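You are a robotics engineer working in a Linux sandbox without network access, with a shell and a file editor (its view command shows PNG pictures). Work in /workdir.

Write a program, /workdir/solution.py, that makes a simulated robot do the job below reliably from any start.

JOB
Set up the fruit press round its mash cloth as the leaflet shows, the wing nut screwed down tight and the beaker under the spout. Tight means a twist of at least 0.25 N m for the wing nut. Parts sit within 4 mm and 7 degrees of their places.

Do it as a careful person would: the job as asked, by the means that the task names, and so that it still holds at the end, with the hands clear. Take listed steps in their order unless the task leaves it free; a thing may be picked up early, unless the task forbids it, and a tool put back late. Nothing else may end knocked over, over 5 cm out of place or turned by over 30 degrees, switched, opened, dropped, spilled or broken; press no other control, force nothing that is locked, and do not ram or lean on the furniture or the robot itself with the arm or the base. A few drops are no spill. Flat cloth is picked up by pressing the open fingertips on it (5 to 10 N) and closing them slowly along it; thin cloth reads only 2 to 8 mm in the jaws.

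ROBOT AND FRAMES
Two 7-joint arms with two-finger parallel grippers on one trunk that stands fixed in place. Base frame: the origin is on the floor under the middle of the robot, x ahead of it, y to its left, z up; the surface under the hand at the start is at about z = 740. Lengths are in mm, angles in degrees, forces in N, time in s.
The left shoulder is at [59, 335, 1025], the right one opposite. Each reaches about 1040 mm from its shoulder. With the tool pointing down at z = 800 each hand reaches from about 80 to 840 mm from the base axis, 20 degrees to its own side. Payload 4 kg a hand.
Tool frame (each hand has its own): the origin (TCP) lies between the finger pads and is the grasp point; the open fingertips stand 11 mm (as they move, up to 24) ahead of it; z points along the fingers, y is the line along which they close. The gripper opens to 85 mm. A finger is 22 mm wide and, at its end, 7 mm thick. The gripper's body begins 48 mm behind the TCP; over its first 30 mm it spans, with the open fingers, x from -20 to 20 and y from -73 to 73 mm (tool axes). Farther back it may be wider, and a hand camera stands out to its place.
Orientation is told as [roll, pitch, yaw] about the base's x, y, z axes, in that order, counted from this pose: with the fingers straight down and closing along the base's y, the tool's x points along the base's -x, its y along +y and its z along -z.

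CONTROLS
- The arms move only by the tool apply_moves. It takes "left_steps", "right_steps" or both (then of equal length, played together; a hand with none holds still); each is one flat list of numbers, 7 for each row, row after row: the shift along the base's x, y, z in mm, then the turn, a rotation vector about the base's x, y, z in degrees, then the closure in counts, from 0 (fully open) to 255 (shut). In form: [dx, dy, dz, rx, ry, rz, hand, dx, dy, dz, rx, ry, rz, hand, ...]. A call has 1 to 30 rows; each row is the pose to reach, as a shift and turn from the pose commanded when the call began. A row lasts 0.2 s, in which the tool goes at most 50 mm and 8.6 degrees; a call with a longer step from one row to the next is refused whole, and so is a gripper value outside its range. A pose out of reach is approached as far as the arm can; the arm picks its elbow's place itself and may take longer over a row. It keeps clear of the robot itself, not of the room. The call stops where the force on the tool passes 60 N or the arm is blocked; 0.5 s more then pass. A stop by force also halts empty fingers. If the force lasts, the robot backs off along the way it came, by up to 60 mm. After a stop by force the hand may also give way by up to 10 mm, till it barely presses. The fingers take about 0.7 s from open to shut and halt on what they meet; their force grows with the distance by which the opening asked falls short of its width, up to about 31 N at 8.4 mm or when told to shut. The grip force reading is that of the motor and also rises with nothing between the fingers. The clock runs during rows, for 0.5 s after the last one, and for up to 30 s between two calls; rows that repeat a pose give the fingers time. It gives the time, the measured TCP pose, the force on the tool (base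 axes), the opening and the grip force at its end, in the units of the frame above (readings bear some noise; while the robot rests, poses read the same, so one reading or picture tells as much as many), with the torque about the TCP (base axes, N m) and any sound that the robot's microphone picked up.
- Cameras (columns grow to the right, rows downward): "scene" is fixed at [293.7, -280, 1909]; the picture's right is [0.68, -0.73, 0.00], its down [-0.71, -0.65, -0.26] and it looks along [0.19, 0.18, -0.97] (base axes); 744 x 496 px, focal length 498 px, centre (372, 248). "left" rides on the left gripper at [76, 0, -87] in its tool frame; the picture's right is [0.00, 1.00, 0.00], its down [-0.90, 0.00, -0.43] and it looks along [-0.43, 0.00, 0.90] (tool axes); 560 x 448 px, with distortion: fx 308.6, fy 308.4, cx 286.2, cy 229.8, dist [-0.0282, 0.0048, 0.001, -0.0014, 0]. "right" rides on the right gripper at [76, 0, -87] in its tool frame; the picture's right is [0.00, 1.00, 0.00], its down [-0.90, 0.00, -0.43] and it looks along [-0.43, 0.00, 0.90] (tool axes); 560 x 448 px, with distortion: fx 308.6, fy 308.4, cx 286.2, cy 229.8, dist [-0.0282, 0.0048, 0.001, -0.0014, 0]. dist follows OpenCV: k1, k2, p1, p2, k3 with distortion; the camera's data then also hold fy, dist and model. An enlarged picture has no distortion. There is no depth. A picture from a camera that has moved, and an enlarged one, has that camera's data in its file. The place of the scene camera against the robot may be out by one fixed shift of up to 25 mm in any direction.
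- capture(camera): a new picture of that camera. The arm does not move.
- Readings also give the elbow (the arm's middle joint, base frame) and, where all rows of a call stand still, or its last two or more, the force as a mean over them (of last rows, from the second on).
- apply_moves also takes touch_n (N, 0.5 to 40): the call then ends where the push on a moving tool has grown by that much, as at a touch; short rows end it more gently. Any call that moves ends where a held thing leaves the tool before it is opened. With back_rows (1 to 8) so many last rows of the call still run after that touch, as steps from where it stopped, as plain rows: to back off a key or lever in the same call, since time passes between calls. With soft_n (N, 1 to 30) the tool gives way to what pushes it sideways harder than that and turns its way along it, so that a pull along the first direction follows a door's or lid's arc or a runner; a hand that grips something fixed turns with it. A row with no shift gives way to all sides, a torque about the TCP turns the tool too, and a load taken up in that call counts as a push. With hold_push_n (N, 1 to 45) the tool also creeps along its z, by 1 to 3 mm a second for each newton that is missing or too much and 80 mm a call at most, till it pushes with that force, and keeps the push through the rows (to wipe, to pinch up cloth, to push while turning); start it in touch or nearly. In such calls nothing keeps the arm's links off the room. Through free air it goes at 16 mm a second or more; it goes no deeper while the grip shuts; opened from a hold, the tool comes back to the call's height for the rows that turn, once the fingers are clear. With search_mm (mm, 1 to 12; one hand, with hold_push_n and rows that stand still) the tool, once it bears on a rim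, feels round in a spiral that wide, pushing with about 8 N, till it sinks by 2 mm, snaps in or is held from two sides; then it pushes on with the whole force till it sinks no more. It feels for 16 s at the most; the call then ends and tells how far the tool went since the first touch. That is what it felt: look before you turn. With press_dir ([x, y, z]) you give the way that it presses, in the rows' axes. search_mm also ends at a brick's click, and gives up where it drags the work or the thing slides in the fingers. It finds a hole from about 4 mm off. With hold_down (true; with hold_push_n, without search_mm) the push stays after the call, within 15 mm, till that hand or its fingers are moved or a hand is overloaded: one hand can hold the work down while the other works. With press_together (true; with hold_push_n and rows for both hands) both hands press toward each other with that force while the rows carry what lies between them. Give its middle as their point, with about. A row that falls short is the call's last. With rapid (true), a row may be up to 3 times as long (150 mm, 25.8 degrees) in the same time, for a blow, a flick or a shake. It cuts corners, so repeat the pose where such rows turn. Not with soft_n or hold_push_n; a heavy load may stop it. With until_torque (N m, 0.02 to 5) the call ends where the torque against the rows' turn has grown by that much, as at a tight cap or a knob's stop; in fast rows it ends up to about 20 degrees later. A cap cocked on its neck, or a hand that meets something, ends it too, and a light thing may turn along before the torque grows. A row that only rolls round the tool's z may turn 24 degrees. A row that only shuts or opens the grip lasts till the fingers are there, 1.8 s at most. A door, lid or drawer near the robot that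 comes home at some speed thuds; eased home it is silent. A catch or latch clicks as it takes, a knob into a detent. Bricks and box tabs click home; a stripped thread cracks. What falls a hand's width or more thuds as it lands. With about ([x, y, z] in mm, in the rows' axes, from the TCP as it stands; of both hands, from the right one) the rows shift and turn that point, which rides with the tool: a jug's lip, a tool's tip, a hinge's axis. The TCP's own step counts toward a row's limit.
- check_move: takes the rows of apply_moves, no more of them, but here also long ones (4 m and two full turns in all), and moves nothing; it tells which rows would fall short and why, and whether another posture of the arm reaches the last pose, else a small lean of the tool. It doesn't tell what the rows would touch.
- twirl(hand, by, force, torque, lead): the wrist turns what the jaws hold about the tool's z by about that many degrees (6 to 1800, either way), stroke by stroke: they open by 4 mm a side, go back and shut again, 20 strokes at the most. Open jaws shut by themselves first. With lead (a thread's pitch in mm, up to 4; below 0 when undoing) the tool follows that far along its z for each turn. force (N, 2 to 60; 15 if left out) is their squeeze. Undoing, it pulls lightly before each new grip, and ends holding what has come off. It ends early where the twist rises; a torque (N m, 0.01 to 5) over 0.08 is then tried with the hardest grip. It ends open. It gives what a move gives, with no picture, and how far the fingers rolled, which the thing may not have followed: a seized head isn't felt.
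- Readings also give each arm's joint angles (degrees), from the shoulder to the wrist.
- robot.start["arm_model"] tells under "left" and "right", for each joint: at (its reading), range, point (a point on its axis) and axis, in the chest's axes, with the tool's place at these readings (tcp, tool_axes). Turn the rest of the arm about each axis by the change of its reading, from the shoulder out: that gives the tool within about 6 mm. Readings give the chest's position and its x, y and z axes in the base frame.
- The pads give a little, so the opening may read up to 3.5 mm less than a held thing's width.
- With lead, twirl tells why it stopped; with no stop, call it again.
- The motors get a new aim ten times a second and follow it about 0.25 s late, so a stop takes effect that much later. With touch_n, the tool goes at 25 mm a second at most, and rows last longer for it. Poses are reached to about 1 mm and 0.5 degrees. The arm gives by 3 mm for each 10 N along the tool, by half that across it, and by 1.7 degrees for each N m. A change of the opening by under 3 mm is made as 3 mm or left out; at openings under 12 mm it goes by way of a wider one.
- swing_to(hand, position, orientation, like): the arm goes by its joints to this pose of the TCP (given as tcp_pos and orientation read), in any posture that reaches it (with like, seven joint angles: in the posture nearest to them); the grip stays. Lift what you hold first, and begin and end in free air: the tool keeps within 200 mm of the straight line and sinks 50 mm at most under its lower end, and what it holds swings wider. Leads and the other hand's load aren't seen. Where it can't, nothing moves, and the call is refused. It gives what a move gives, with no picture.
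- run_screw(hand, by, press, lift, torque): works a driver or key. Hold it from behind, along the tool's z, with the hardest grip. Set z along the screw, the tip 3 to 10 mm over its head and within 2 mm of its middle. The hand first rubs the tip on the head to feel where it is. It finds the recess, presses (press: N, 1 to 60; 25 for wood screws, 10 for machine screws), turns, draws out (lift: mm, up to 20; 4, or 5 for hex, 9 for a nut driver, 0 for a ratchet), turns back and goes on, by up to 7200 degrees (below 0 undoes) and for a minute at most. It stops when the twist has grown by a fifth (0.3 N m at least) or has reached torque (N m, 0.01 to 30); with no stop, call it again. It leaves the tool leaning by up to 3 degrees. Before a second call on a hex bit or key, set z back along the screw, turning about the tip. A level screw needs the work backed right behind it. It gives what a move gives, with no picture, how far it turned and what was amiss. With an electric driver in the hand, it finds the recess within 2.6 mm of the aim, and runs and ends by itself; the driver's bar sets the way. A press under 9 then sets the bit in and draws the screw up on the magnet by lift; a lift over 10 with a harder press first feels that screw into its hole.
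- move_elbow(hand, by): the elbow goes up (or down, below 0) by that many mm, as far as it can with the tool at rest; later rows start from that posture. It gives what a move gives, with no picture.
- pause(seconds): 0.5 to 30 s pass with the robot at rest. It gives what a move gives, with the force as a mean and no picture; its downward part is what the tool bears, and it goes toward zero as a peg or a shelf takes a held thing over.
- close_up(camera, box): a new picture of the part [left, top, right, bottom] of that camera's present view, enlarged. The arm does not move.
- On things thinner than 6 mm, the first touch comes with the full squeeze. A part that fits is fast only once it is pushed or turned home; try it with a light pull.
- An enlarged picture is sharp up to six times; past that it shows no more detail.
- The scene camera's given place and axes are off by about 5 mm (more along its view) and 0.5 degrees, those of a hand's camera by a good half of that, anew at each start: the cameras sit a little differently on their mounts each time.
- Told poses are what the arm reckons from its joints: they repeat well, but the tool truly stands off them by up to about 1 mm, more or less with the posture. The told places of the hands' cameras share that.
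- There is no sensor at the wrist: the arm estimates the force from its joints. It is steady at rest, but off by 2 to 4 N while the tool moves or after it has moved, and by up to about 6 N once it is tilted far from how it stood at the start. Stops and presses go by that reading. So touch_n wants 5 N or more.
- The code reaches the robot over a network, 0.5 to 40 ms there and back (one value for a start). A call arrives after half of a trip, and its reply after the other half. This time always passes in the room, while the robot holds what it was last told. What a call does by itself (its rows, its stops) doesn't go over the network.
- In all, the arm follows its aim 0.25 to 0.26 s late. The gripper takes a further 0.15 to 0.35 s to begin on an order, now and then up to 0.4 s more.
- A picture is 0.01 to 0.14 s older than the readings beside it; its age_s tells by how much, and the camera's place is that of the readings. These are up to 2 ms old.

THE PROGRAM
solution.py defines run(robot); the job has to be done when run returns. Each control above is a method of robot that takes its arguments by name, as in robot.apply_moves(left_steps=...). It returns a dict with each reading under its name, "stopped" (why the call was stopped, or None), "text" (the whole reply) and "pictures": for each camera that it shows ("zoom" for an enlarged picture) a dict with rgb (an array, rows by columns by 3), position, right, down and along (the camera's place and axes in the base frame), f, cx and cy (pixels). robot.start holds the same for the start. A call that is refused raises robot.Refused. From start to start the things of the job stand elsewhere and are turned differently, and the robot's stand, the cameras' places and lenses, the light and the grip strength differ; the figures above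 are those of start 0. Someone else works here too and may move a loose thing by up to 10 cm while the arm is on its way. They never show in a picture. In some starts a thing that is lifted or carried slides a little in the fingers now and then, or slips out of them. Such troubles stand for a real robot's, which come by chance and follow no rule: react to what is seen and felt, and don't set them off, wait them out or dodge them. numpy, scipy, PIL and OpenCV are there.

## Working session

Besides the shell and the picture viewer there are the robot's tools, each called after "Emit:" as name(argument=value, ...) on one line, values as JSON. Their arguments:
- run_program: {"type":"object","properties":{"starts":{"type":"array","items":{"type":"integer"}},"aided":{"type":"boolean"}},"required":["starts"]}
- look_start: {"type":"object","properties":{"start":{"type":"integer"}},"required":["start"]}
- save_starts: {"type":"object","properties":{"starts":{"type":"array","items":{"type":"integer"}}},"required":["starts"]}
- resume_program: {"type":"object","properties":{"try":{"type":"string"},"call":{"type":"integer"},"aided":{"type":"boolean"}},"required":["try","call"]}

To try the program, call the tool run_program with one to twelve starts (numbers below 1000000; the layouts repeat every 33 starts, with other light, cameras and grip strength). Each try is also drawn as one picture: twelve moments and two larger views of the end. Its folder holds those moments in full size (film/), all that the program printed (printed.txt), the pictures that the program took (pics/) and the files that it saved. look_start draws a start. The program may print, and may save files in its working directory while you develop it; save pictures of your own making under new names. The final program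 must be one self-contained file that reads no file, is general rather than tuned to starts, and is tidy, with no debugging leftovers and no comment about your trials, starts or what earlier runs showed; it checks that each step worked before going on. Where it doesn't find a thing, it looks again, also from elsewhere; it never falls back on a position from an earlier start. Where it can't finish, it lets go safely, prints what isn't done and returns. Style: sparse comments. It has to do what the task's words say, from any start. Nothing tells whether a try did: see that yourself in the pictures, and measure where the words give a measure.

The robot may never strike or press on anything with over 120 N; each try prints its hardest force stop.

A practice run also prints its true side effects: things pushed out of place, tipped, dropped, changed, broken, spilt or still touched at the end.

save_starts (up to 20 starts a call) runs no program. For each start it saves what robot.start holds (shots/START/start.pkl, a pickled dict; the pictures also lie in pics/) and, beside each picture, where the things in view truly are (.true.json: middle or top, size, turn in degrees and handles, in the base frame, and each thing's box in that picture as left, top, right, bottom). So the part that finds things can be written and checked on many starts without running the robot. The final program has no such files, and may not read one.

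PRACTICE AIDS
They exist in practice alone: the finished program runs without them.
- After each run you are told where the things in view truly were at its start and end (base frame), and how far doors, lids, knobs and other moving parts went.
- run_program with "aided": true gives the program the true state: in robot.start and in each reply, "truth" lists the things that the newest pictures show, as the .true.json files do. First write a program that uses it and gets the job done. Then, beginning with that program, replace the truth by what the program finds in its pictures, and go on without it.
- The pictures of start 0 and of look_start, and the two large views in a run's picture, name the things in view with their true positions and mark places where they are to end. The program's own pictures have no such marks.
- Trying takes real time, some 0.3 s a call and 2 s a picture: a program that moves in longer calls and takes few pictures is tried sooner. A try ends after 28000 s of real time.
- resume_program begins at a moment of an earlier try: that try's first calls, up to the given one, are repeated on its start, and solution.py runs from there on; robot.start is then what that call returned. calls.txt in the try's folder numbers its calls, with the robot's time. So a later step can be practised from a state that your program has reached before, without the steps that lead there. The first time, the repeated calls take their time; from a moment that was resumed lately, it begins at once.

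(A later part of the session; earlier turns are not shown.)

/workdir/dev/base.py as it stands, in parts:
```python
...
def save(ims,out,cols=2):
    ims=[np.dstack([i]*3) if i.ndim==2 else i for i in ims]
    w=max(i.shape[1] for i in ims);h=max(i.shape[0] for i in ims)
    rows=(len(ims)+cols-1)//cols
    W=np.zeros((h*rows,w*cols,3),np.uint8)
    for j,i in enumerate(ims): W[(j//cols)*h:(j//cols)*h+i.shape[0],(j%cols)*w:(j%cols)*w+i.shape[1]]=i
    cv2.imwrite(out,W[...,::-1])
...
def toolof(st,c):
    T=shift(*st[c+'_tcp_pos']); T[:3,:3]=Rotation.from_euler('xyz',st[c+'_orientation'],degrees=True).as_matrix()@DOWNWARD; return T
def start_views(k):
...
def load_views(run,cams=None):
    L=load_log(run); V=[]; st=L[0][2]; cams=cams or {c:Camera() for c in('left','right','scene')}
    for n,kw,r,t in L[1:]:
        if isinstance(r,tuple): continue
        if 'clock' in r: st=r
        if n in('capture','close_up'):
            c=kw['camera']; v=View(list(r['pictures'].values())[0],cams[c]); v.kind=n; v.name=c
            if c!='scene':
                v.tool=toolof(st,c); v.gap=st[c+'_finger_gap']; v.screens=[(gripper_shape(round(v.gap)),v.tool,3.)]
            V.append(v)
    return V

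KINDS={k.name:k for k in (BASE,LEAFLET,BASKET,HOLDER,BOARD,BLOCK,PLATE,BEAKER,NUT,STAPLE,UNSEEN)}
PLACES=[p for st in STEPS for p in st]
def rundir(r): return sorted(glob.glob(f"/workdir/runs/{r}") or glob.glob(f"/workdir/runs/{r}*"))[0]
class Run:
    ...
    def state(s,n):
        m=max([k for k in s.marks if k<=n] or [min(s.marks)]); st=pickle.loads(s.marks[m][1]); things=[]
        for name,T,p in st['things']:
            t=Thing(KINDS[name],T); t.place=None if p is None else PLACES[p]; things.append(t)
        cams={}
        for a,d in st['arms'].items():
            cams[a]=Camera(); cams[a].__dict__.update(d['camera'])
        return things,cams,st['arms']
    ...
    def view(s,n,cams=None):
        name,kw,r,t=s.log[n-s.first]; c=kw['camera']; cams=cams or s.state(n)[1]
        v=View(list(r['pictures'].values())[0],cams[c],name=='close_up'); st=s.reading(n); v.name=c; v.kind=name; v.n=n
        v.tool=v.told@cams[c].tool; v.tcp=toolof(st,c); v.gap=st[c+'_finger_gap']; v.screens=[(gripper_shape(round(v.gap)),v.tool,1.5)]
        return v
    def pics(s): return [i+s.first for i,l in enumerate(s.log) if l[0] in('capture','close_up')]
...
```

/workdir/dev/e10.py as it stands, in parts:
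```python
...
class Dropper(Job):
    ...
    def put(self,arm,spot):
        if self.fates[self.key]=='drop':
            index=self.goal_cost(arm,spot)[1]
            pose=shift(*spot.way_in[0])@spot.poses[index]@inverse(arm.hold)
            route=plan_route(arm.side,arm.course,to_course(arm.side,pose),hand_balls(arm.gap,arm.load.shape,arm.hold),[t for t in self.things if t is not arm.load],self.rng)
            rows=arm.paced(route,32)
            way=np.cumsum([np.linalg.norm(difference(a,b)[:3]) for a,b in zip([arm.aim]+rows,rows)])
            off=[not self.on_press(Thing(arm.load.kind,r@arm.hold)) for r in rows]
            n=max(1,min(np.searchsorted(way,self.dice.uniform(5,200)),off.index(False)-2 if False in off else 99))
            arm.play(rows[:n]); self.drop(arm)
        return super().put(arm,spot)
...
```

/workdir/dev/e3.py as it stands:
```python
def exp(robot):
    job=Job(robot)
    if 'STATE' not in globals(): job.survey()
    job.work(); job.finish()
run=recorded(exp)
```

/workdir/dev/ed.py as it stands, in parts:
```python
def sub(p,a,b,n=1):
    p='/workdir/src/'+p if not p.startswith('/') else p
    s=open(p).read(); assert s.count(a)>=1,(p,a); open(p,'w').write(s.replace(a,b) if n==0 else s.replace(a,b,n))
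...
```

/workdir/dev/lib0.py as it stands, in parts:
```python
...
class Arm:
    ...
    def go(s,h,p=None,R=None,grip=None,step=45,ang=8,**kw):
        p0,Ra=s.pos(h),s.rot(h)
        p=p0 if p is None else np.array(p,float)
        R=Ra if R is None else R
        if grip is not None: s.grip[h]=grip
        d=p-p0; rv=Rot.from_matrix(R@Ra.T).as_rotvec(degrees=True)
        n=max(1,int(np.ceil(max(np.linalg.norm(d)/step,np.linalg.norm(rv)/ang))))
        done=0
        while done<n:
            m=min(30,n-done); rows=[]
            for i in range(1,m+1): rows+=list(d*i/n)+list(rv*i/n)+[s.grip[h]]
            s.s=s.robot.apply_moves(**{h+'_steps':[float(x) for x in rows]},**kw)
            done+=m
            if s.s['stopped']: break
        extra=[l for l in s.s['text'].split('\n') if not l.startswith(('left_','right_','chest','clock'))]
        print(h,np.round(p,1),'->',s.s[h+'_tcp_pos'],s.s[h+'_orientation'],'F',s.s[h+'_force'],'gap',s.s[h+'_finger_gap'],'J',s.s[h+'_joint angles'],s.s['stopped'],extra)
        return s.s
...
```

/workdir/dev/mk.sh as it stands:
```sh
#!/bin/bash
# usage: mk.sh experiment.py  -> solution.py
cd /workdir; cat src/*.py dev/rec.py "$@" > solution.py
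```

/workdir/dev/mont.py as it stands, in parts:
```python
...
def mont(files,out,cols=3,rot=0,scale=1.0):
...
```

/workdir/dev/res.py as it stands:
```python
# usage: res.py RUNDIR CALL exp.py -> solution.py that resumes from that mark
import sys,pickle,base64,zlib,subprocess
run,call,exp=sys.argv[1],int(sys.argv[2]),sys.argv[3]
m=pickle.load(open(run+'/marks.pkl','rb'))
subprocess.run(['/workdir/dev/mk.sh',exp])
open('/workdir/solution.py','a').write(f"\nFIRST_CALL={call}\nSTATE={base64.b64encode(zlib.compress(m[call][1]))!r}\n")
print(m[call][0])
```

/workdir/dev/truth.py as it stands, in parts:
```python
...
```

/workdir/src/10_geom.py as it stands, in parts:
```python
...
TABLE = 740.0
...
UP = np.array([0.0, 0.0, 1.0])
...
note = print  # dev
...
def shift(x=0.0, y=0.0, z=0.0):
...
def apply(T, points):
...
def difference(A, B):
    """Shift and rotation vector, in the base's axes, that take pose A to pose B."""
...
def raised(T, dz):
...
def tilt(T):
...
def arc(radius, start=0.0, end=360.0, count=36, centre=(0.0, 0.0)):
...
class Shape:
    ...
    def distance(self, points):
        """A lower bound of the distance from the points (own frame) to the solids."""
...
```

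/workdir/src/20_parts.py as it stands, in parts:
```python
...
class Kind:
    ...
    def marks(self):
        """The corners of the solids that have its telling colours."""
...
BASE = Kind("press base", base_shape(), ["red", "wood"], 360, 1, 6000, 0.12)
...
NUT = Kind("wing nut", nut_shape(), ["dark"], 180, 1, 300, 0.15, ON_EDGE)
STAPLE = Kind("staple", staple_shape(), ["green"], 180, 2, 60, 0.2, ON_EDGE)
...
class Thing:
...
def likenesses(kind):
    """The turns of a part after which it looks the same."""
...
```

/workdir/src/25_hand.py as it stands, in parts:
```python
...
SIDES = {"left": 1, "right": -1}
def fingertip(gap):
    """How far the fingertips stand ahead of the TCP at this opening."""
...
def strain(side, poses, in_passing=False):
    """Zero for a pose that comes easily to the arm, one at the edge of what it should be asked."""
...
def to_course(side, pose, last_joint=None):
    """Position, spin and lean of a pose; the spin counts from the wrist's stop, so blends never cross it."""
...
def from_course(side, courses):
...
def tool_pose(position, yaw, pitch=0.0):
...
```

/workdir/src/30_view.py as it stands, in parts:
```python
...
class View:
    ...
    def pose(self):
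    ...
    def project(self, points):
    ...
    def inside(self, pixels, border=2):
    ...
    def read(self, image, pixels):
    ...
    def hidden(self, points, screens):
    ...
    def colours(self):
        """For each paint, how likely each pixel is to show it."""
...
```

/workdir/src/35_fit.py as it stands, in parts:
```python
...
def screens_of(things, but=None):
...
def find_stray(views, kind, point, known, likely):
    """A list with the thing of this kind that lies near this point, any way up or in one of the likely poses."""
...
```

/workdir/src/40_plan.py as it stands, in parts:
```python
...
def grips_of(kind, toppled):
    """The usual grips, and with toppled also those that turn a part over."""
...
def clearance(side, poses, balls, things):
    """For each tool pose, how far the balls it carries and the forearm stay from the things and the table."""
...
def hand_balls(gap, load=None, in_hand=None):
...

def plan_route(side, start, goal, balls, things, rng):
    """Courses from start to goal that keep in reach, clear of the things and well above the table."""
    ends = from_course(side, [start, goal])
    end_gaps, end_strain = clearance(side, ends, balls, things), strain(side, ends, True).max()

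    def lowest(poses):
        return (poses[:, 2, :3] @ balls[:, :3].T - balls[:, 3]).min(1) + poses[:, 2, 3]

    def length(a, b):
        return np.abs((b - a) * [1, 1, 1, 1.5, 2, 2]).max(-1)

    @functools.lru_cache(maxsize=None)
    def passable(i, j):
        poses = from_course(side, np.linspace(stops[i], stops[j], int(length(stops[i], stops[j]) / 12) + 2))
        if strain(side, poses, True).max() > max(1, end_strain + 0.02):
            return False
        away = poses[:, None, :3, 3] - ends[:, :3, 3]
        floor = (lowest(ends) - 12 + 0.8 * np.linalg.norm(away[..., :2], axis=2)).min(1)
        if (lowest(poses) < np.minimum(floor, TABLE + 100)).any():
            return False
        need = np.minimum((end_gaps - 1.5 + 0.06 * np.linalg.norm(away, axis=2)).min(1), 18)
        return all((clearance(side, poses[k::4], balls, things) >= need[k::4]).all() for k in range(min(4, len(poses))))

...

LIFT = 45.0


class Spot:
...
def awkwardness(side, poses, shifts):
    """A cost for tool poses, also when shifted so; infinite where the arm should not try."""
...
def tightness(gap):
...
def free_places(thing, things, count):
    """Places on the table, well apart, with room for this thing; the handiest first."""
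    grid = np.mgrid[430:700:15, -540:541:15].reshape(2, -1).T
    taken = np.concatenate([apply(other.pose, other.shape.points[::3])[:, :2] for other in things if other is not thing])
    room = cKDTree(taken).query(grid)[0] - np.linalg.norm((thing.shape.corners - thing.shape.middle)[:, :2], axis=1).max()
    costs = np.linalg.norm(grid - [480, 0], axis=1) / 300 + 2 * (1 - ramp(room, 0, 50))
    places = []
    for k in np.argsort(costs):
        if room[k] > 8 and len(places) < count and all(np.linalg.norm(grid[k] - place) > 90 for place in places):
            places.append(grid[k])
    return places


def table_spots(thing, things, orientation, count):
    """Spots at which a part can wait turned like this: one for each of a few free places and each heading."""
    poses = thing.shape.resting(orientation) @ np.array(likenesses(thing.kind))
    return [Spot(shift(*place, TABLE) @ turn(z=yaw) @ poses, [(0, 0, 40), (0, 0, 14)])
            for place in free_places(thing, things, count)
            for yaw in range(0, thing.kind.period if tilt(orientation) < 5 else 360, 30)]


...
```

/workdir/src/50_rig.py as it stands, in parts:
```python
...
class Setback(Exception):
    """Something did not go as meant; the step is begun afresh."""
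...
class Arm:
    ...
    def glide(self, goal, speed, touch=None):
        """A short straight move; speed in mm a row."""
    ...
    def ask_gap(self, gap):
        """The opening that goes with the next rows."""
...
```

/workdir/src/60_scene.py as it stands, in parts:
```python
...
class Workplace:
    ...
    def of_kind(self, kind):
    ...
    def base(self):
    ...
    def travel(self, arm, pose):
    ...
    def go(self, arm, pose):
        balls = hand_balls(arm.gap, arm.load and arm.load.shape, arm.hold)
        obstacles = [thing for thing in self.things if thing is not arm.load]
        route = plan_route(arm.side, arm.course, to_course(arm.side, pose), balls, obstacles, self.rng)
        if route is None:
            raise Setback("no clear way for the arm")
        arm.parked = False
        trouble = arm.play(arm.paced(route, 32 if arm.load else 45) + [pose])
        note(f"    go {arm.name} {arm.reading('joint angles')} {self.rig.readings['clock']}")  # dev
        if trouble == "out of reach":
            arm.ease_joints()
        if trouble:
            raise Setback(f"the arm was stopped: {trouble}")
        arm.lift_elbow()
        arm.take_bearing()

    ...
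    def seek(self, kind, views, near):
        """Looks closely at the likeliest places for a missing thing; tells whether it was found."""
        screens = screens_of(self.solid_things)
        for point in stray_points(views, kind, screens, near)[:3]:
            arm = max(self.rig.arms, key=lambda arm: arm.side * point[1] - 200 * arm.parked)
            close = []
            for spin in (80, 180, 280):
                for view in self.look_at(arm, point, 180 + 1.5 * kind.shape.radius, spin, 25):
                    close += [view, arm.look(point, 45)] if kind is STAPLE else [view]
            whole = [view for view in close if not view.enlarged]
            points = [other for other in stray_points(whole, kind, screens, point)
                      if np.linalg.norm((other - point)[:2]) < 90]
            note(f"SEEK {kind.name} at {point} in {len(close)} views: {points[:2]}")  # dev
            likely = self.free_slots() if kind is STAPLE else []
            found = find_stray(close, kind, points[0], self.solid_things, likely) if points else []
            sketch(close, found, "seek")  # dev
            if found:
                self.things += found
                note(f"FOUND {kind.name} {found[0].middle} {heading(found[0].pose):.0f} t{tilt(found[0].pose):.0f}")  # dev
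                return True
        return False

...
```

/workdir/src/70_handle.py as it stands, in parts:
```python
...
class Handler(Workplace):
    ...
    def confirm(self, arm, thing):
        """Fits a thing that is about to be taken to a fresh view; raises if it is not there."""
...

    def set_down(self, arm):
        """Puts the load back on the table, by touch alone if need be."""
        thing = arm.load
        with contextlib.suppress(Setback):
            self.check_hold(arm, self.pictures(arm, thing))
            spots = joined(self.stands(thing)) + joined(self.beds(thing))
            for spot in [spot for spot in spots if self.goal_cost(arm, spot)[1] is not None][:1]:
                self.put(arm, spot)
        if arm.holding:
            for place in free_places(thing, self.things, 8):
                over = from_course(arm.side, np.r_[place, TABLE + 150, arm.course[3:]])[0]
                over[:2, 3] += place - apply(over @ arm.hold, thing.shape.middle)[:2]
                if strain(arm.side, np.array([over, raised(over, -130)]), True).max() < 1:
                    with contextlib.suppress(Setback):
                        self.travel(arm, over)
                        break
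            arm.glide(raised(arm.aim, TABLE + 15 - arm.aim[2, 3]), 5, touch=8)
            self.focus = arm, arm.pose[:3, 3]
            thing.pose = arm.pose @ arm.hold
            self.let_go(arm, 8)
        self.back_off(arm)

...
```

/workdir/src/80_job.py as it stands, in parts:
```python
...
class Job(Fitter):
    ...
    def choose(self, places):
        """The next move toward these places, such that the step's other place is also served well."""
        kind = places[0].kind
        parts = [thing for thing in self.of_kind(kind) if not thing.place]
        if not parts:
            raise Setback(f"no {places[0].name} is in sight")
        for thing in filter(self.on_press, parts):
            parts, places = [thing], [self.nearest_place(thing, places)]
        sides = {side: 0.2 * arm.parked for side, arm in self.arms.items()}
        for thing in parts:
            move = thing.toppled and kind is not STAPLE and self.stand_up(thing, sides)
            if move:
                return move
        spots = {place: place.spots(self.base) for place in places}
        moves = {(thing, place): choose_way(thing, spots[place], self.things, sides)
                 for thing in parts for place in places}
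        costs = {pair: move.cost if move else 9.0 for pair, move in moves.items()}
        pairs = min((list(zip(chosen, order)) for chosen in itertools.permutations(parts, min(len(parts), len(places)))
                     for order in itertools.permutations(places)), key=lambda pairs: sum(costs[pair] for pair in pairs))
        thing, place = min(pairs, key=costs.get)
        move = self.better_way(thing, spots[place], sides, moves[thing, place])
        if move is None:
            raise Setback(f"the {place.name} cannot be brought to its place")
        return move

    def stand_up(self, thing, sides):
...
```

View /tmp/a.png

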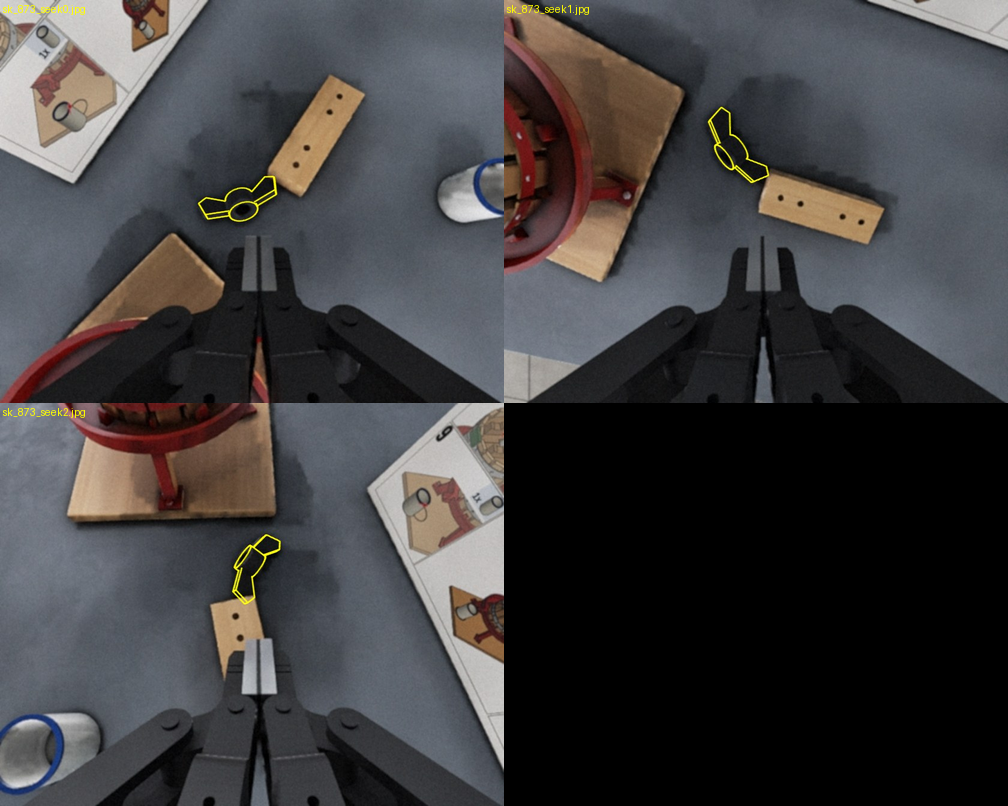

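```bash
cd /workdir && cat > /tmp/t.py <<'EOF'
exec(open('/workdir/dev/base.py').read())
R=Run('031_start1'); things,cams,arms=R.state(873)
nut=[t for t in things if t.kind is NUT][0]; others=[t for t in things if t is not nut]
print(nut.pose, [(t.kind.name,round(float(t.shape.distance(apply(inverse(t.pose)@nut.pose,nut.shape.points)).min()),1)) for t in others if not t.place])
G=grips_of(NUT,True)
for label,oth in(('all',others),('none',[])):
  for side in(1,-1):
    res={}
    for g in G:
        for same in likenesses(NUT):
            T=nut.pose@same@g.pose; a=awkwardness(side,T[None],[LIFT*UP])[0]
            if T[2,2]<-0.3:
                c=clearance(side,[T],hand_balls(g.width+9),oth)[0]
                res.setdefault(g.width,[]).append((round(float(c),1),round(float(a),1),round(180-tilt(T))))
    print(label,side,{w:(max(v),max([x for x in v if np.isfinite(x[1])],default=None)) for w,v in res.items()})
EOF
python /tmp/t.py; cat dev/t_lying.py
```

```text
[[   0.65    0.38    0.66  752.02]
 [   0.76   -0.27   -0.59 -156.3 ]
 [  -0.05    0.88   -0.47  758.62]
 [   0.      0.      0.      1.  ]] [('press base', 34.1), ('leaflet', 72.0), ('staple block', 0.1), ('beaker', 72.0)]
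all 1 {27.2: ((-5.2, inf, 51), (-5.2, 2.9, 51)), 18: ((5.9, inf, 28), None), 79: ((-10.8, 5.5, 34), (-10.8, 5.5, 34))}
all -1 {27.2: ((-5.2, inf, 51), (-8.3, 2.6, 57)), 18: ((5.9, inf, 28), (1.8, 3.4, 37)), 79: ((-10.8, 2.4, 34), (-10.8, 2.4, 34))}
none 1 {27.2: ((-5.2, inf, 51), (-5.2, 2.9, 51)), 18: ((5.9, inf, 28), None), 79: ((7.3, inf, 3), (-1.5, 5.5, 34))}
none -1 {27.2: ((-5.2, inf, 51), (-8.1, 4.4, 56)), 18: ((5.9, inf, 28), (1.8, 3.4, 37)), 79: ((7.3, inf, 3), (2.8, 1.9, 10))}
exec(open('/workdir/dev/base.py').read())
class Fake:
    start={f'{s}_{k}':v for s in SIDES for k,v in (('tcp_pos',[400,0,1000]),('orientation',[0,0,0]))}
RESTS=dict(up=np.eye(4),side=ON_EDGE,back=turn(y=90),face=turn(y=-91.4),over=turn(x=180),roll=turn(y=14)@ON_EDGE,tips=turn(x=131),lying=turn(x=89))
rng=np.random.default_rng(int(sys.argv[1]))
for name,ri in [a.split(':') for a in sys.argv[2:]]:
  K=KK[name]
  for rep in range(3):
    k=int(rng.integers(20))
    job=Job(Fake()); job.things=[Thing(KK[n],T) for n,T in tposes(k)]; out=[]; t0=time.time()
    if not job.of_kind(HOLDER):
        a,b=job.of_kind(STAPLE); job.things.append(Thing(HOLDER,shift(*(a.pose[:2,3]+b.pose[:2,3])/2,TABLE)@turn(z=heading(a.pose))))
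    while job.next_places()[0].kind is not K or len(job.next_places())>1:
        P=job.next_places()[0]; c=[t for t in job.of_kind(P.kind) if not t.place]
        if not c: c=[Thing(P.kind,np.eye(4))]; job.things+=c
        c[0].place=P; c[0].pose=job.base.pose@P.pose
    c=[t for t in job.of_kind(K) if not t.place]
    if not c: continue
    t=c[0]; p0=t.pose[:2,3].copy(); board=ri.endswith('B')
    for _ in range(2000):
        if board: t.pose=job.base.pose@shift(rng.uniform(-105,105),rng.uniform(-155,100),14.2)@turn(z=rng.uniform(0,360))@K.shape.resting(RESTS[ri[:-1]])
        else: t.pose=shift(*(p0+rng.normal(0,60,2)),TABLE)@turn(z=rng.uniform(0,360))@K.shape.resting(RESTS[ri])
        if board and np.linalg.norm((t.middle-job.base.pose[:3,3])[:2])<100: continue
        if (board or not job.on_press(t)) and all(o.shape.distance(apply(inverse(o.pose)@t.pose,t.shape.points)).min()>(1,-.2)[board] for o in job.things if o is not t): break
    at=(apply(inverse(job.base.pose),t.middle) if board else t.middle)[:2].round(); P=job.next_places()
    while not t.place and len(out)<5:
        try: m=job.choose(job.next_places())
        except Setback as e: out.append('NONE'); break
        u=m.thing; j=best_goal(m.side,u.kind,m.grip,m.spot,[x for x in job.things if x is not u])[1]
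        l0=180-tilt(m.source@m.grip.pose)
        u.pose=m.spot.poses[j]; u.place=m.spot.place; T=u.pose@m.grip.pose
        if m.spot.support and not u.place: u.pose=raised(u.pose,-4)
        out.append(f"{'*' if u is not t else ''}{'PLACE' if u.place else 'bed' if u.toppled else 'stand'}:{'L' if m.side>0 else 'R'}{m.cost:.1f}/{l0:.0f}>{180-tilt(T):.0f}w{m.grip.width}")
    if "NONE" in out: pickle.dump([(x.kind.name,x.pose,PLACES.index(x.place) if x.place else None) for x in job.things],open(f"/tmp/none_{name}_{ri}_{k}.pkl","wb"))
    print(name,ri,k,at,' '.join(out),f'{time.time()-t0:.0f}s',flush=True)
```

```bash
cd /workdir && cp -r src keep/src_031 && cat > /tmp/e.py <<'EOF'
exec(open('/workdir/dev/ed.py').read())
sub('60_scene.py','''            found = find_stray(close, kind, points[0], self.solid_things, likely) if points else []
''','''            found = next(filter(None, (find_stray(close, kind, p, self.solid_things, likely) for p in points[:3])), [])
''')
sub('60_scene.py','''        route = plan_route(arm.side, arm.course, to_course(arm.side, pose), balls, obstacles, self.rng)
        if route is None:
''','''        routes = (plan_route(arm.side, arm.course, to_course(arm.side, pose), balls, obstacles, dome, self.rng)
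                  for dome in [base.pose[:2, 3] for base in self.of_kind(BASE)] + [None])
        route = next((route for route in routes if route is not None), None)
        if route is None:
''')
sub('40_plan.py','''def plan_route(side, start, goal, balls, things, rng):
    """Courses from start to goal that keep in reach, clear of the things and well above the table."""
    ends = from_course(side, [start, goal])
    end_gaps, end_strain = clearance(side, ends, balls, things), strain(side, ends, True).max()

    def lowest(poses):
        return (poses[:, 2, :3] @ balls[:, :3].T - balls[:, 3]).min(1) + poses[:, 2, 3]

''','''def headroom(poses, balls, dome):
    """How far the balls are above the height for travel, which rises to a wide dome over the press if one is given."""
    points = balls[:, :3] @ poses[:, :3, :3].transpose(0, 2, 1) + poses[:, None, :3, 3]
    away = np.inf if dome is None else np.linalg.norm(points[..., :2] - dome, axis=2) - balls[:, 3]
    return (points[..., 2] - balls[:, 3] - TABLE - np.interp(away, (125, 195, 250), (255, 185, 100))).min(1)


def plan_route(side, start, goal, balls, things, dome, rng):
    """Courses from start to goal that keep in reach, clear of the things and well above the table."""
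    ends = from_course(side, [start, goal])
    end_gaps, end_strain = clearance(side, ends, balls, things), strain(side, ends, True).max()
    end_room = headroom(ends, balls, dome)

''')
sub('40_plan.py','''        floor = (lowest(ends) - 12 + 0.8 * np.linalg.norm(away[..., :2], axis=2)).min(1)
        if (lowest(poses) < np.minimum(floor, TABLE + 100)).any():
''','''        room = (end_room - 12 + 0.8 * np.linalg.norm(away[..., :2], axis=2)).min(1)
        if (headroom(poses, balls, dome) < np.minimum(room, 0)).any():
''')
sub('40_plan.py','''def table_spots(''','''def choose_slide(thing, things):
    """The arm, the pose of its shut fingers on a part, and the shift that gives the part most room; or None."""
    others, points = [other for other in things if other is not thing], apply(thing.pose, thing.shape.points)
    top = max(points, key=lambda point: point[2] - 0.7 * np.linalg.norm((point - thing.middle)[:2]))
    poses = np.array([tool_pose(top, yaw, lean) @ shift(-8 * np.sign(lean), 0, -fingertip(0))
                      for yaw in range(0, 360, 20) for lean in range(-45, 46, 15)])
    options = []
    for way in np.c_[arc(60, count=18), np.zeros(18)]:
        gaps = [min(other.shape.distance(apply(inverse(other.pose), points + share * way)).min() for other in others)
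                for share in (0, 0.1, 0.25, 0.5, 0.75, 1)]
        if min(gaps) > min(gaps[0], 0) - 1:
            worth = min(gaps[-1], 30) / 15 - np.linalg.norm((thing.middle + way)[:2] - HANDY) / 60
            for side in SIDES.values():
                room = np.min([clearance(side, shift(*s) @ poses, hand_balls(0), others)
                               for s in (LIFT * UP, 0 * way, way / 2, way)], axis=0)
                costs = awkwardness(side, poses, [LIFT * UP, way]) + tightness(room - 1) - worth
                options.append((costs.min(), side, poses[costs.argmin()], way))
    cost, *slide = min(options, key=lambda option: option[0], default=[np.inf])
    return slide if np.isfinite(cost) else None


def table_spots(''')
sub('40_plan.py','''LIFT = 45.0
''','''LIFT = 45.0
HANDY = np.array([480.0, 0.0])
''')
sub('40_plan.py','''np.linalg.norm(grid - [480, 0], axis=1)''','''np.linalg.norm(grid - HANDY, axis=1)''')
sub('70_handle.py','''    def set_down(self''','''    def slide_out(self, thing):
        """Presses the shut fingertips lightly on a part that cannot be gripped and draws it toward more room."""
        slide = choose_slide(thing, self.things)
        if slide:
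            side, pose, way = slide
            arm = self.arms[side]
            self.focus = arm, thing.middle + way
            arm.ask_gap(0)
            self.travel(arm, raised(pose, LIFT))
            self.confirm(arm, thing)
            self.things.remove(thing)
            arm.glide(raised(pose, -6), 3, touch=6)
            note(f"SLIDE {thing.kind.name} by {way} from {difference(pose, arm.pose)} f {arm.force}")  # dev
            arm.glide(shift(*way) @ arm.aim, 4, touch=15)
            note(f"  slid to {difference(pose, arm.pose)} f {arm.force}")  # dev
            arm.glide(raised(arm.aim, LIFT), 8)

    def set_down(self''')
sub('80_job.py','''        if move is None:
            raise Setback(f"the {place.name} cannot be brought to its place")
''','''        if move is None:
            self.slide_out(thing)
            raise Setback(f"the {place.name} could not be taken to its place from where it lay")
''')
EOF
python /tmp/e.py; sed -i 's/\[t for t in self.things if t is not arm.load\],self.rng)/[t for t in self.things if t is not arm.load],None,self.rng)/' dev/e9.py dev/e10.py
cat > /tmp/t.py <<'EOF'
exec(open('/workdir/dev/base.py').read())
for r,n,K in(('031_start1',873,NUT),('030_start14',257,STAPLE),('030_start17',249,STAPLE),('029_start7',9999,STAPLE)):
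    M=pickle.load(open(rundir(r)+'/marks.pkl','rb')); st=pickle.loads(M[max(k for k in M if k<=n)][1]); things=[]
    for name,T,p in st['things']:
        t=Thing(KINDS[name],T); t.place=None if p is None else PLACES[p]; things.append(t)
    t=[t for t in things if t.kind is K and not t.place][0]; t0=time.time()
    s=choose_slide(t,things)
    if s:
        side,P,way=s; B=hand_balls(0); pts=apply(P,B[:,:3]); low=pts[np.argsort(pts[:,2])[:6]].mean(0)
        print(r,t.middle,side,'lean',round(180-tilt(P)),'tip',low,way,f'{time.time()-t0:.0f}s', clearance(side,[P,raised(P,4)],B,[t]))
    else: print(r,None)
EOF
python /tmp/t.py
```

```text
031_start1 [ 761.74 -164.98  751.7 ] -1 lean 15 tip [ 748.15 -170.11  763.73] [-56.38  20.52   0.  ] 3s [-1.84  1.32]
030_start14 [ 679.51 -149.27  754.59] -1 lean 15 tip [ 681.33 -160.44  764.64] [-10.42  59.09   0.  ] 0s [2.74 5.61]
030_start17 [ 703.64 -116.24  759.05] -1 lean 15 tip [ 692.58 -115.64  774.08] [-56.38 -20.52   0.  ] 1s [0.78 4.78]
029_start7 [719.66 -47.01 759.01] -1 lean 15 tip [711.45 -49.7  774.04] [-56.38 -20.52   0.  ] 1s [0.8  1.86]
```

```bash
cd /workdir && python dev/res.py runs/031_start1 873 dev/e3.py && tail -c 300 solution.py
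```

```text
step
J/dXZmoH+z0i3zdx//zdMk11lWLvwvvfjdPPrV71aVAQKzzY/1/+HN/yjIzCPE7J8uqTPLzkoHndk3sP2HsvylMcNsH+Dr7088Yhf/r/LMPEM1/ma1Ltz78z+zTETS8FdNSvzXK/7Q+1/sJ5Vm2b/4f5XqN//lZjtBGi+f5b/AH24bzw5Npcb4bBvz2Takwx8BYvsPTZuV5YRZroRdnG2cEDHzOx6x7P+tcb97+0eAI/7FqnimP4P7b+XDbWckc3S21b84++d/PP6L3//T7r+//p92Hmgekvj/AJSoKxs='
```

Emit:
resume_program(try="031_start1", call=873)

```text
start 1: the program ran to its end; ended at 6375 s after 997 calls; force stops 0; side effects: press nut on the floor; picture: runs/032_start1/film.png
truly, at the start (base frame, mm): press base middle [754.0, -4.0, 863.0], turned 168.0 degrees; basket half middle [670.0, 256.0, 786.0], turned 82.0 degrees; locking staple middle [730.0, -227.0, 767.0], turned -92.0 degrees; basket half middle [652.0, 428.0, 786.0], turned -21.0 degrees; locking staple middle [728.0, -291.0, 767.0], turned -92.0 degrees; half board middle [524.0, 150.0, 753.0], turned -88.0 degrees; half board middle [518.0, 367.0, 753.0], turned 174.0 degrees; notched block middle [525.0, 10.0, 750.0], turned -15.0 degrees; notched block middle [790.0, -280.0, 750.0], turned 109.0 degrees; notched block middle [475.0, -203.0, 750.0], turned -76.0 degrees; notched block middle [585.0, -391.0, 750.0], turned -67.0 degrees; pressure plate middle [664.0, -494.0, 750.0], turned 96.0 degrees; juice beaker middle [566.0, -283.0, 766.0], turned 135.0 degrees; wing nut middle [553.0, -146.0, 755.0], turned 127.0 degrees; staple block middle [729.0, -259.0, 755.0], turned -92.0 degrees
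truly, at the end (base frame, mm): press base middle [723.0, 55.0, 863.0], turned 166.0 degrees; basket half middle [749.0, 21.0, 864.0], turned -14.0 degrees; locking staple middle [734.0, 102.0, 899.0], turned 166.0 degrees; basket half middle [684.0, 36.0, 864.0], turned 167.0 degrees; locking staple middle [700.0, -45.0, 899.0], turned -12.0 degrees; half board middle [745.0, 25.0, 901.0], turned -10.0 degrees; half board middle [690.0, 34.0, 901.0], turned 170.0 degrees; notched block middle [741.0, 26.0, 932.0], turned 78.0 degrees; notched block middle [693.0, 34.0, 932.0], turned -102.0 degrees; notched block middle [723.0, 54.0, 918.0], turned -10.0 degrees; notched block middle [713.0, 7.0, 918.0], turned 170.0 degrees; pressure plate middle [717.0, 29.0, 952.0], turned -4.0 degrees; juice beaker middle [566.0, -283.0, 766.0], turned 135.0 degrees
Setback: the wing nut could not be taken to its place from where it lay
Setback: the wing nut could not be taken to its place from where it lay
Setback: the wing nut could not be taken to its place from where it lay
Setback: no wing nut is in sight
Setback: the hand was caught on its way out
Setback: no wing nut is in sight
Setback: no wing nut is in sight
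Setback: no wing nut is in sight
Setback: no wing nut is in sight
Setback: no wing nut is in sight
Not done: wing nut, beaker, tightening the wing nut
MB 429 calls 1870 real time 5212 cpu 2872
```

```bash
cd /workdir; grep -E "SLIDE|slid to|FOUND|SETBACK|===|gone|let go|lowered|gripped|hold " runs/032_start1/notes.txt | cut -c1-200 | head -50; grep -c SEEK runs/032_start1/notes.txt
```

```text
[877] SLIDE wing nut by [-56.38  20.52   0.  ] from [ 0.71 -0.05  4.78  0.1  -0.28  0.1 ] f [-0.1  2.9  1.4]
[878]   slid to [-56.39  20.55   4.18   0.1   -0.28   0.2 ] f [0.4 2.4 0.9]
[879] SETBACK the wing nut could not be taken to its place from where it lay
[956] FOUND wing nut [ 761.34 -164.53  752.05] -130 t128
[960] SLIDE wing nut by [-56.38  20.52   0.  ] from [ 0.46 -0.26  0.16 -0.11 -0.25 -0.05] f [-0.9  1.7 -0.6]
[961]   slid to [-56.04  21.14   0.36  -0.11  -0.25  -0.05] f [0.6 1.7 1.1]
[962] SETBACK the wing nut could not be taken to its place from where it lay
[1025] FOUND wing nut [ 761.95 -164.76  751.96] 49 t127
[1029] SLIDE wing nut by [-56.38  20.52   0.  ] from [ 0.75  0.22 -0.33  0.09  0.03 -0.27] f [-0.2  0.8  0.6]
[1030]   slid to [-55.15  20.92   0.17   0.09   0.03  -0.27] f [ 0.4  0.4 -1.2]
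[1031] SETBACK the wing nut could not be taken to its place from where it lay
[1147] SETBACK no wing nut is in sight
[1266] FOUND wing nut [ 764.45 -164.23  758.05] 51 t122
[1266] === detour wing nut right cost 2.1 width 18 lean 45 clock 3762.9
[1271]   gripped None gap 17.9 of 18 force [-1.2  1.9  0.9] off [ 0.16 -0.3   0.38  0.12  0.23 -0.25]
[1275]   hold [-0.21 -0.15 -0.19 -0.14 -0.24 -0.07] e0.62/0.62/0.70 gap 17.9 f [-0.6  2.  -0.7]
[1279]   hold [-6.54 -1.09  7.58 -0.06  2.15  0.56] e0.32/0.57/0.72 gap 17.9 f [-1.6  2.6 -1. ]
[1279] SETBACK, trying again: the wing nut has shifted in the fingers
[1281]   hold [-6.55 -1.12  7.58 -0.04  2.14  0.56] e0.74/0.75/0.73 gap 17.9 f [-1.1  3.9 -3.1]
[1283]   hold [-6.55 -1.08  7.59 -0.04  2.14  0.54] e0.66/0.66/0.65 gap 17.9 f [-1.5  2.8 -0.2]
[1284]   lowered:  left -0.5 force [0.2 2.1 0.2] lag [ 0.17 -0.24  0.45  0.19 -0.14 -0.22]
[1285]   let go: gap 29.4 force [0.5 2.2 0.9] way [ 17.65 -31.04  45.7 ]
[1286] === detour wing nut right cost 3.7 width 79 lean 26 clock 3825.4
[1291]   gripped None gap 80.0 of 79 force [ 1.   3.  -0.6] off [-0.01  0.31 -0.26  0.18  0.07  0.08]
[1295]   hold [-0.6  -0.13 -0.18 -0.05  0.48  0.32] e0.64/0.66/0.67 gap 80.0 f [-0.7  2.8 -3. ]
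[1298]   hold [-2.64 -0.51  0.74 -0.36  1.7   1.06] e0.39/0.59/0.61 gap 79.7 f [-0.1  2.3  0.5]
[1300]   hold [-2.64 -0.55  0.75 -0.36  1.72  1.09] e0.58/0.60/0.60 gap 79.7 f [-0.8 -0.1 -1.4]
[1301]   lowered:  left -1.6 force [-0.8  0.9 -0.1] lag [ 0.01 -0.16 -0.55 -0.07  0.08  0.12]
[1302]   let go: gap 85.1 force [-0.7  0.9  0.5] way [-26.06  14.79  49.66]
[1303] SETBACK the hand was caught on its way out
[1315] gone: wing nut [430.29 163.71 740.  ]
[1417] SETBACK no wing nut is in sight
[1532] SETBACK no wing nut is in sight
[1643] SETBACK no wing nut is in sight
[1755] SETBACK no wing nut is in sight
[1868] SETBACK no wing nut is in sight
73
```

```bash
cd /workdir && cat dev/calls.py; python - <<'EOF'
exec(open('/workdir/dev/base.py').read())
for r in ('032_start1','031_start14'):
    R=Run(r); N=open(R.dir+'/notes.txt').read()
    n=int(re.search(r'\[(\d+)\] SETBACK the hand was caught',N)[1])
    for k in range(n-2,n+3):
        name,kw,rep,t=R.log[k-R.first]; side=[s for s in SIDES if s+'_steps' in kw]
        s=side[0] if side else s
        if 'clock' in rep: print(k,name,rep['stopped'],rep[s+'_tcp_pos'],rep[s+'_orientation'],rep[s+'_force'],rep[s+'_finger_gap'],rep[s+'_joint angles'],'|',rep['text'][:330].replace('\n',' ') if k==n else '')
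EOF
```

```text
exec(open('/workdir/dev/base.py').read())
R=Run(sys.argv[1]); a,b=int(sys.argv[2]),int(sys.argv[3]); full=len(sys.argv)>4
for n in range(a,b+1):
    if n-R.first>=len(R.log): break
    name,kw,r,t=R.log[n-R.first]
    if isinstance(r,tuple): print(n,name,r); continue
    if 'left_tcp_pos' not in r: print(n,name); continue
    s='left' if 'left_steps' in kw or kw.get('hand')=='left' else 'right'
    st=np.array(kw.get(s+'_steps',[0]*7)).reshape(-1,7)
    print(n,name,s[0],len(st),st[-1].round(1),{k:v for k,v in kw.items() if 'steps' not in k},'->',r[s+'_tcp_pos'],r[s+'_orientation'],'F',r[s+'_force'],'T',r[s+'_wrist_torque'],'g',r[s+'_finger_gap'],r['clock'],(r['stopped'] or '')[:30])
    if full: print(st[:,:3].round(1).tolist()); print('   ',r['text'][:900])
1301 apply_moves None [425.7, 167.0, 768.8] [2.1, 62.2, 152.8] [-0.8, 0.9, -0.1] 79.7 [84.9, 77.1, 16.1, 55.2, 43.4, 77.7, -127.7] | 
1302 apply_moves None [425.7, 167.0, 769.0] [2.1, 62.2, 152.8] [-0.7, 0.9, 0.5] 85.1 [84.9, 77.1, 16.1, 55.2, 43.4, 77.7, -127.7] | 
1303 apply_moves None [400.9, 181.6, 816.3] [2.0, 62.2, 152.8] [1.0, 1.2, 0.7] 85.1 [87.1, 73.3, 15.9, 54.1, 42.5, 82.3, -124.9] | clock: 3855.3 left_tcp_pos: [399.8, 570.3, 1079.8] left_orientation: [0.0, 0.0, 140.2] left_force: [-0.2, -0.4, 1.1] left_wrist_torque: [0.35, -0.14, 0.0] left_finger_gap: 19.8 left_grasp_force: 0.0 left_joint angles: [-22.1, 14.4, 17.8, 83.9, -4.4, 82.4, 79.7] left_elbow: [156.9, 374.9, 1431.9] right_tcp_pos: [400.9, 181.6, 816
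1304 pause None [401.0, 181.5, 816.2] [2.1, 62.2, 152.8] [1.3, 1.4, 0.9] 85.1 [87.0, 73.4, 15.9, 54.0, 42.5, 82.3, -124.9] | 
1305 apply_moves None [578.6, 65.5, 1029.2] [-0.2, 44.6, 164.9] [0.2, 1.4, -0.1] 85.1 [60.4, 36.9, 8.7, 74.1, 43.0, 59.0, -88.8] | 
373 apply_moves None [447.7, 285.5, 758.1] [-0.2, 59.8, 179.7] [-2.0, 0.9, 3.7] 80.2 [85.9, 75.1, 16.2, 60.9, 59.0, 53.4, -123.9] | 
374 apply_moves None [447.5, 285.4, 756.9] [-0.2, 59.9, -180.0] [-3.0, 0.8, 1.3] 85.1 [86.0, 75.1, 16.4, 61.3, 59.3, 53.0, -124.2] | 
375 apply_moves None [404.7, 285.4, 773.7] [-0.2, 59.9, -180.0] [-2.5, -0.2, 1.1] 85.1 [90.0, 72.5, 15.9, 64.3, 58.1, 55.5, -125.4] | clock: 852.0 left_tcp_pos: [400.1, 569.9, 1079.5] left_orientation: [0.0, 0.1, 140.0] left_force: [-0.4, -0.7, 1.2] left_wrist_torque: [0.06, -0.22, 0.22] left_finger_gap: 0.0 left_grasp_force: 23.0 left_joint angles: [-50.0, 15.7, -19.7, 83.0, 5.2, 82.3, 70.3] left_elbow: [127.0, 419.1, 1430.8] right_tcp_pos: [404.7, 285.4, 773
376 pause None [405.6, 285.3, 773.1] [-0.2, 59.9, -180.0] [-2.6, -0.1, 0.9] 85.1 [89.9, 72.6, 15.9, 64.2, 58.1, 55.6, -125.4] | 
377 apply_moves None [492.8, 116.2, 1028.2] [0.2, 44.4, 165.1] [-1.7, 1.2, 0.9] 85.1 [70.4, 37.4, 8.2, 73.1, 42.5, 66.9, -95.5] | 
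```

```bash
cd /workdir && python - <<'EOF'
import sys,glob
sys.path.insert(0,'dev')
from mont import mont
r='runs/032_start1/'
mont([r+'sk_1288_confirm0.jpg' if glob.glob(r+'sk_1288_confirm0.jpg') else sorted(glob.glob(r+'sk_128*confirm0.jpg'))[-1],r+'sk_1298_sight0.jpg',r+'sk_1300_sight0.jpg'],'/tmp/a.png',3,0,0.6)
EOF
```

```text
(no output)
```

View /tmp/a.png

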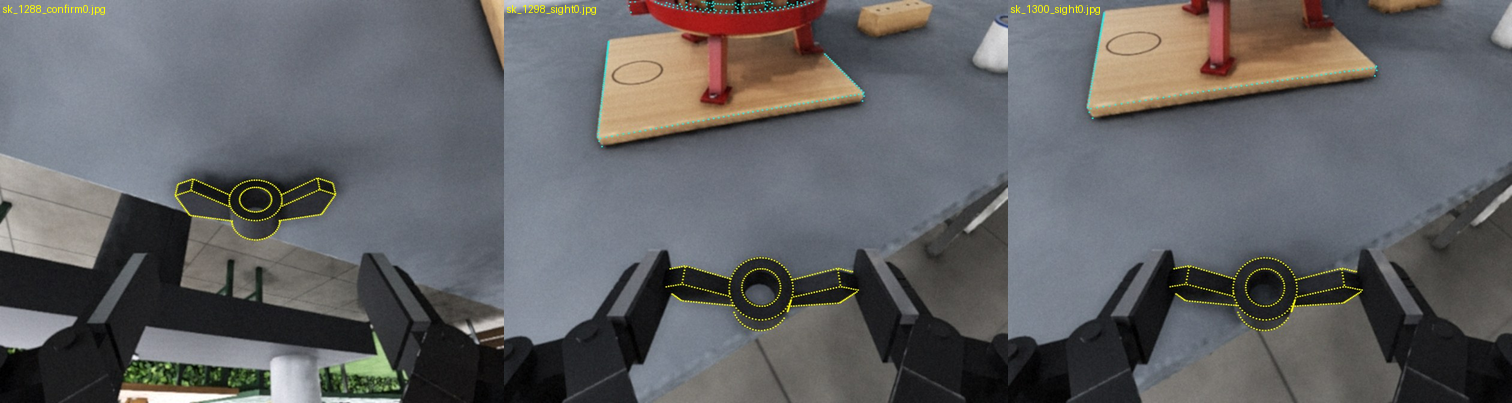

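```bash
cd /workdir && cat > /tmp/t.py <<'EOF'
exec(open('/workdir/dev/base.py').read())
R=Run('031_start1'); things,cams,arms=R.state(693); ims=[]
P=np.array([762,-165,752.])
for n in [n for n in R.pics() if 693<n<716][:9]:
    v=R.view(n,cams); p=v.project(P)
    if v.inside(p,10) and not v.hidden(P[None],screens_of([t for t in things if t.kind is not NUT])+v.screens)[0]:
        cut=lambda im: cv2.resize(cv2.getRectSubPix(im,(170,170),tuple(map(float,p))),None,fx=1.5,fy=1.5)
        ims+=[cut(v.rgb),cut((v.colours['dark']*255).astype(np.uint8))]
        print(n,p.round(),v.rgb[int(p[1]),int(p[0])],np.median(v.camera.casts,0))
save(ims,'/tmp/a.png',6)
EOF
python /tmp/t.py
```

```text
696 [406. 160.] [ 7  8 10] [102.5 109.  117.5]
698 [429. 250.] [38 37 39] [102.5 109.  117.5]
703 [198.  31.] [16 16 19] [102.5 109.  117.5]
705 [420. 228.] [5 5 7] [102.5 109.  117.5]
708 [240. 190.] [43 44 50] [102.5 109.  117.5]
711 [262. 135.] [17 17 19] [102.5 109.  117.5]
714 [313. 167.] [26 26 28] [102.5 109.  117.5]
```

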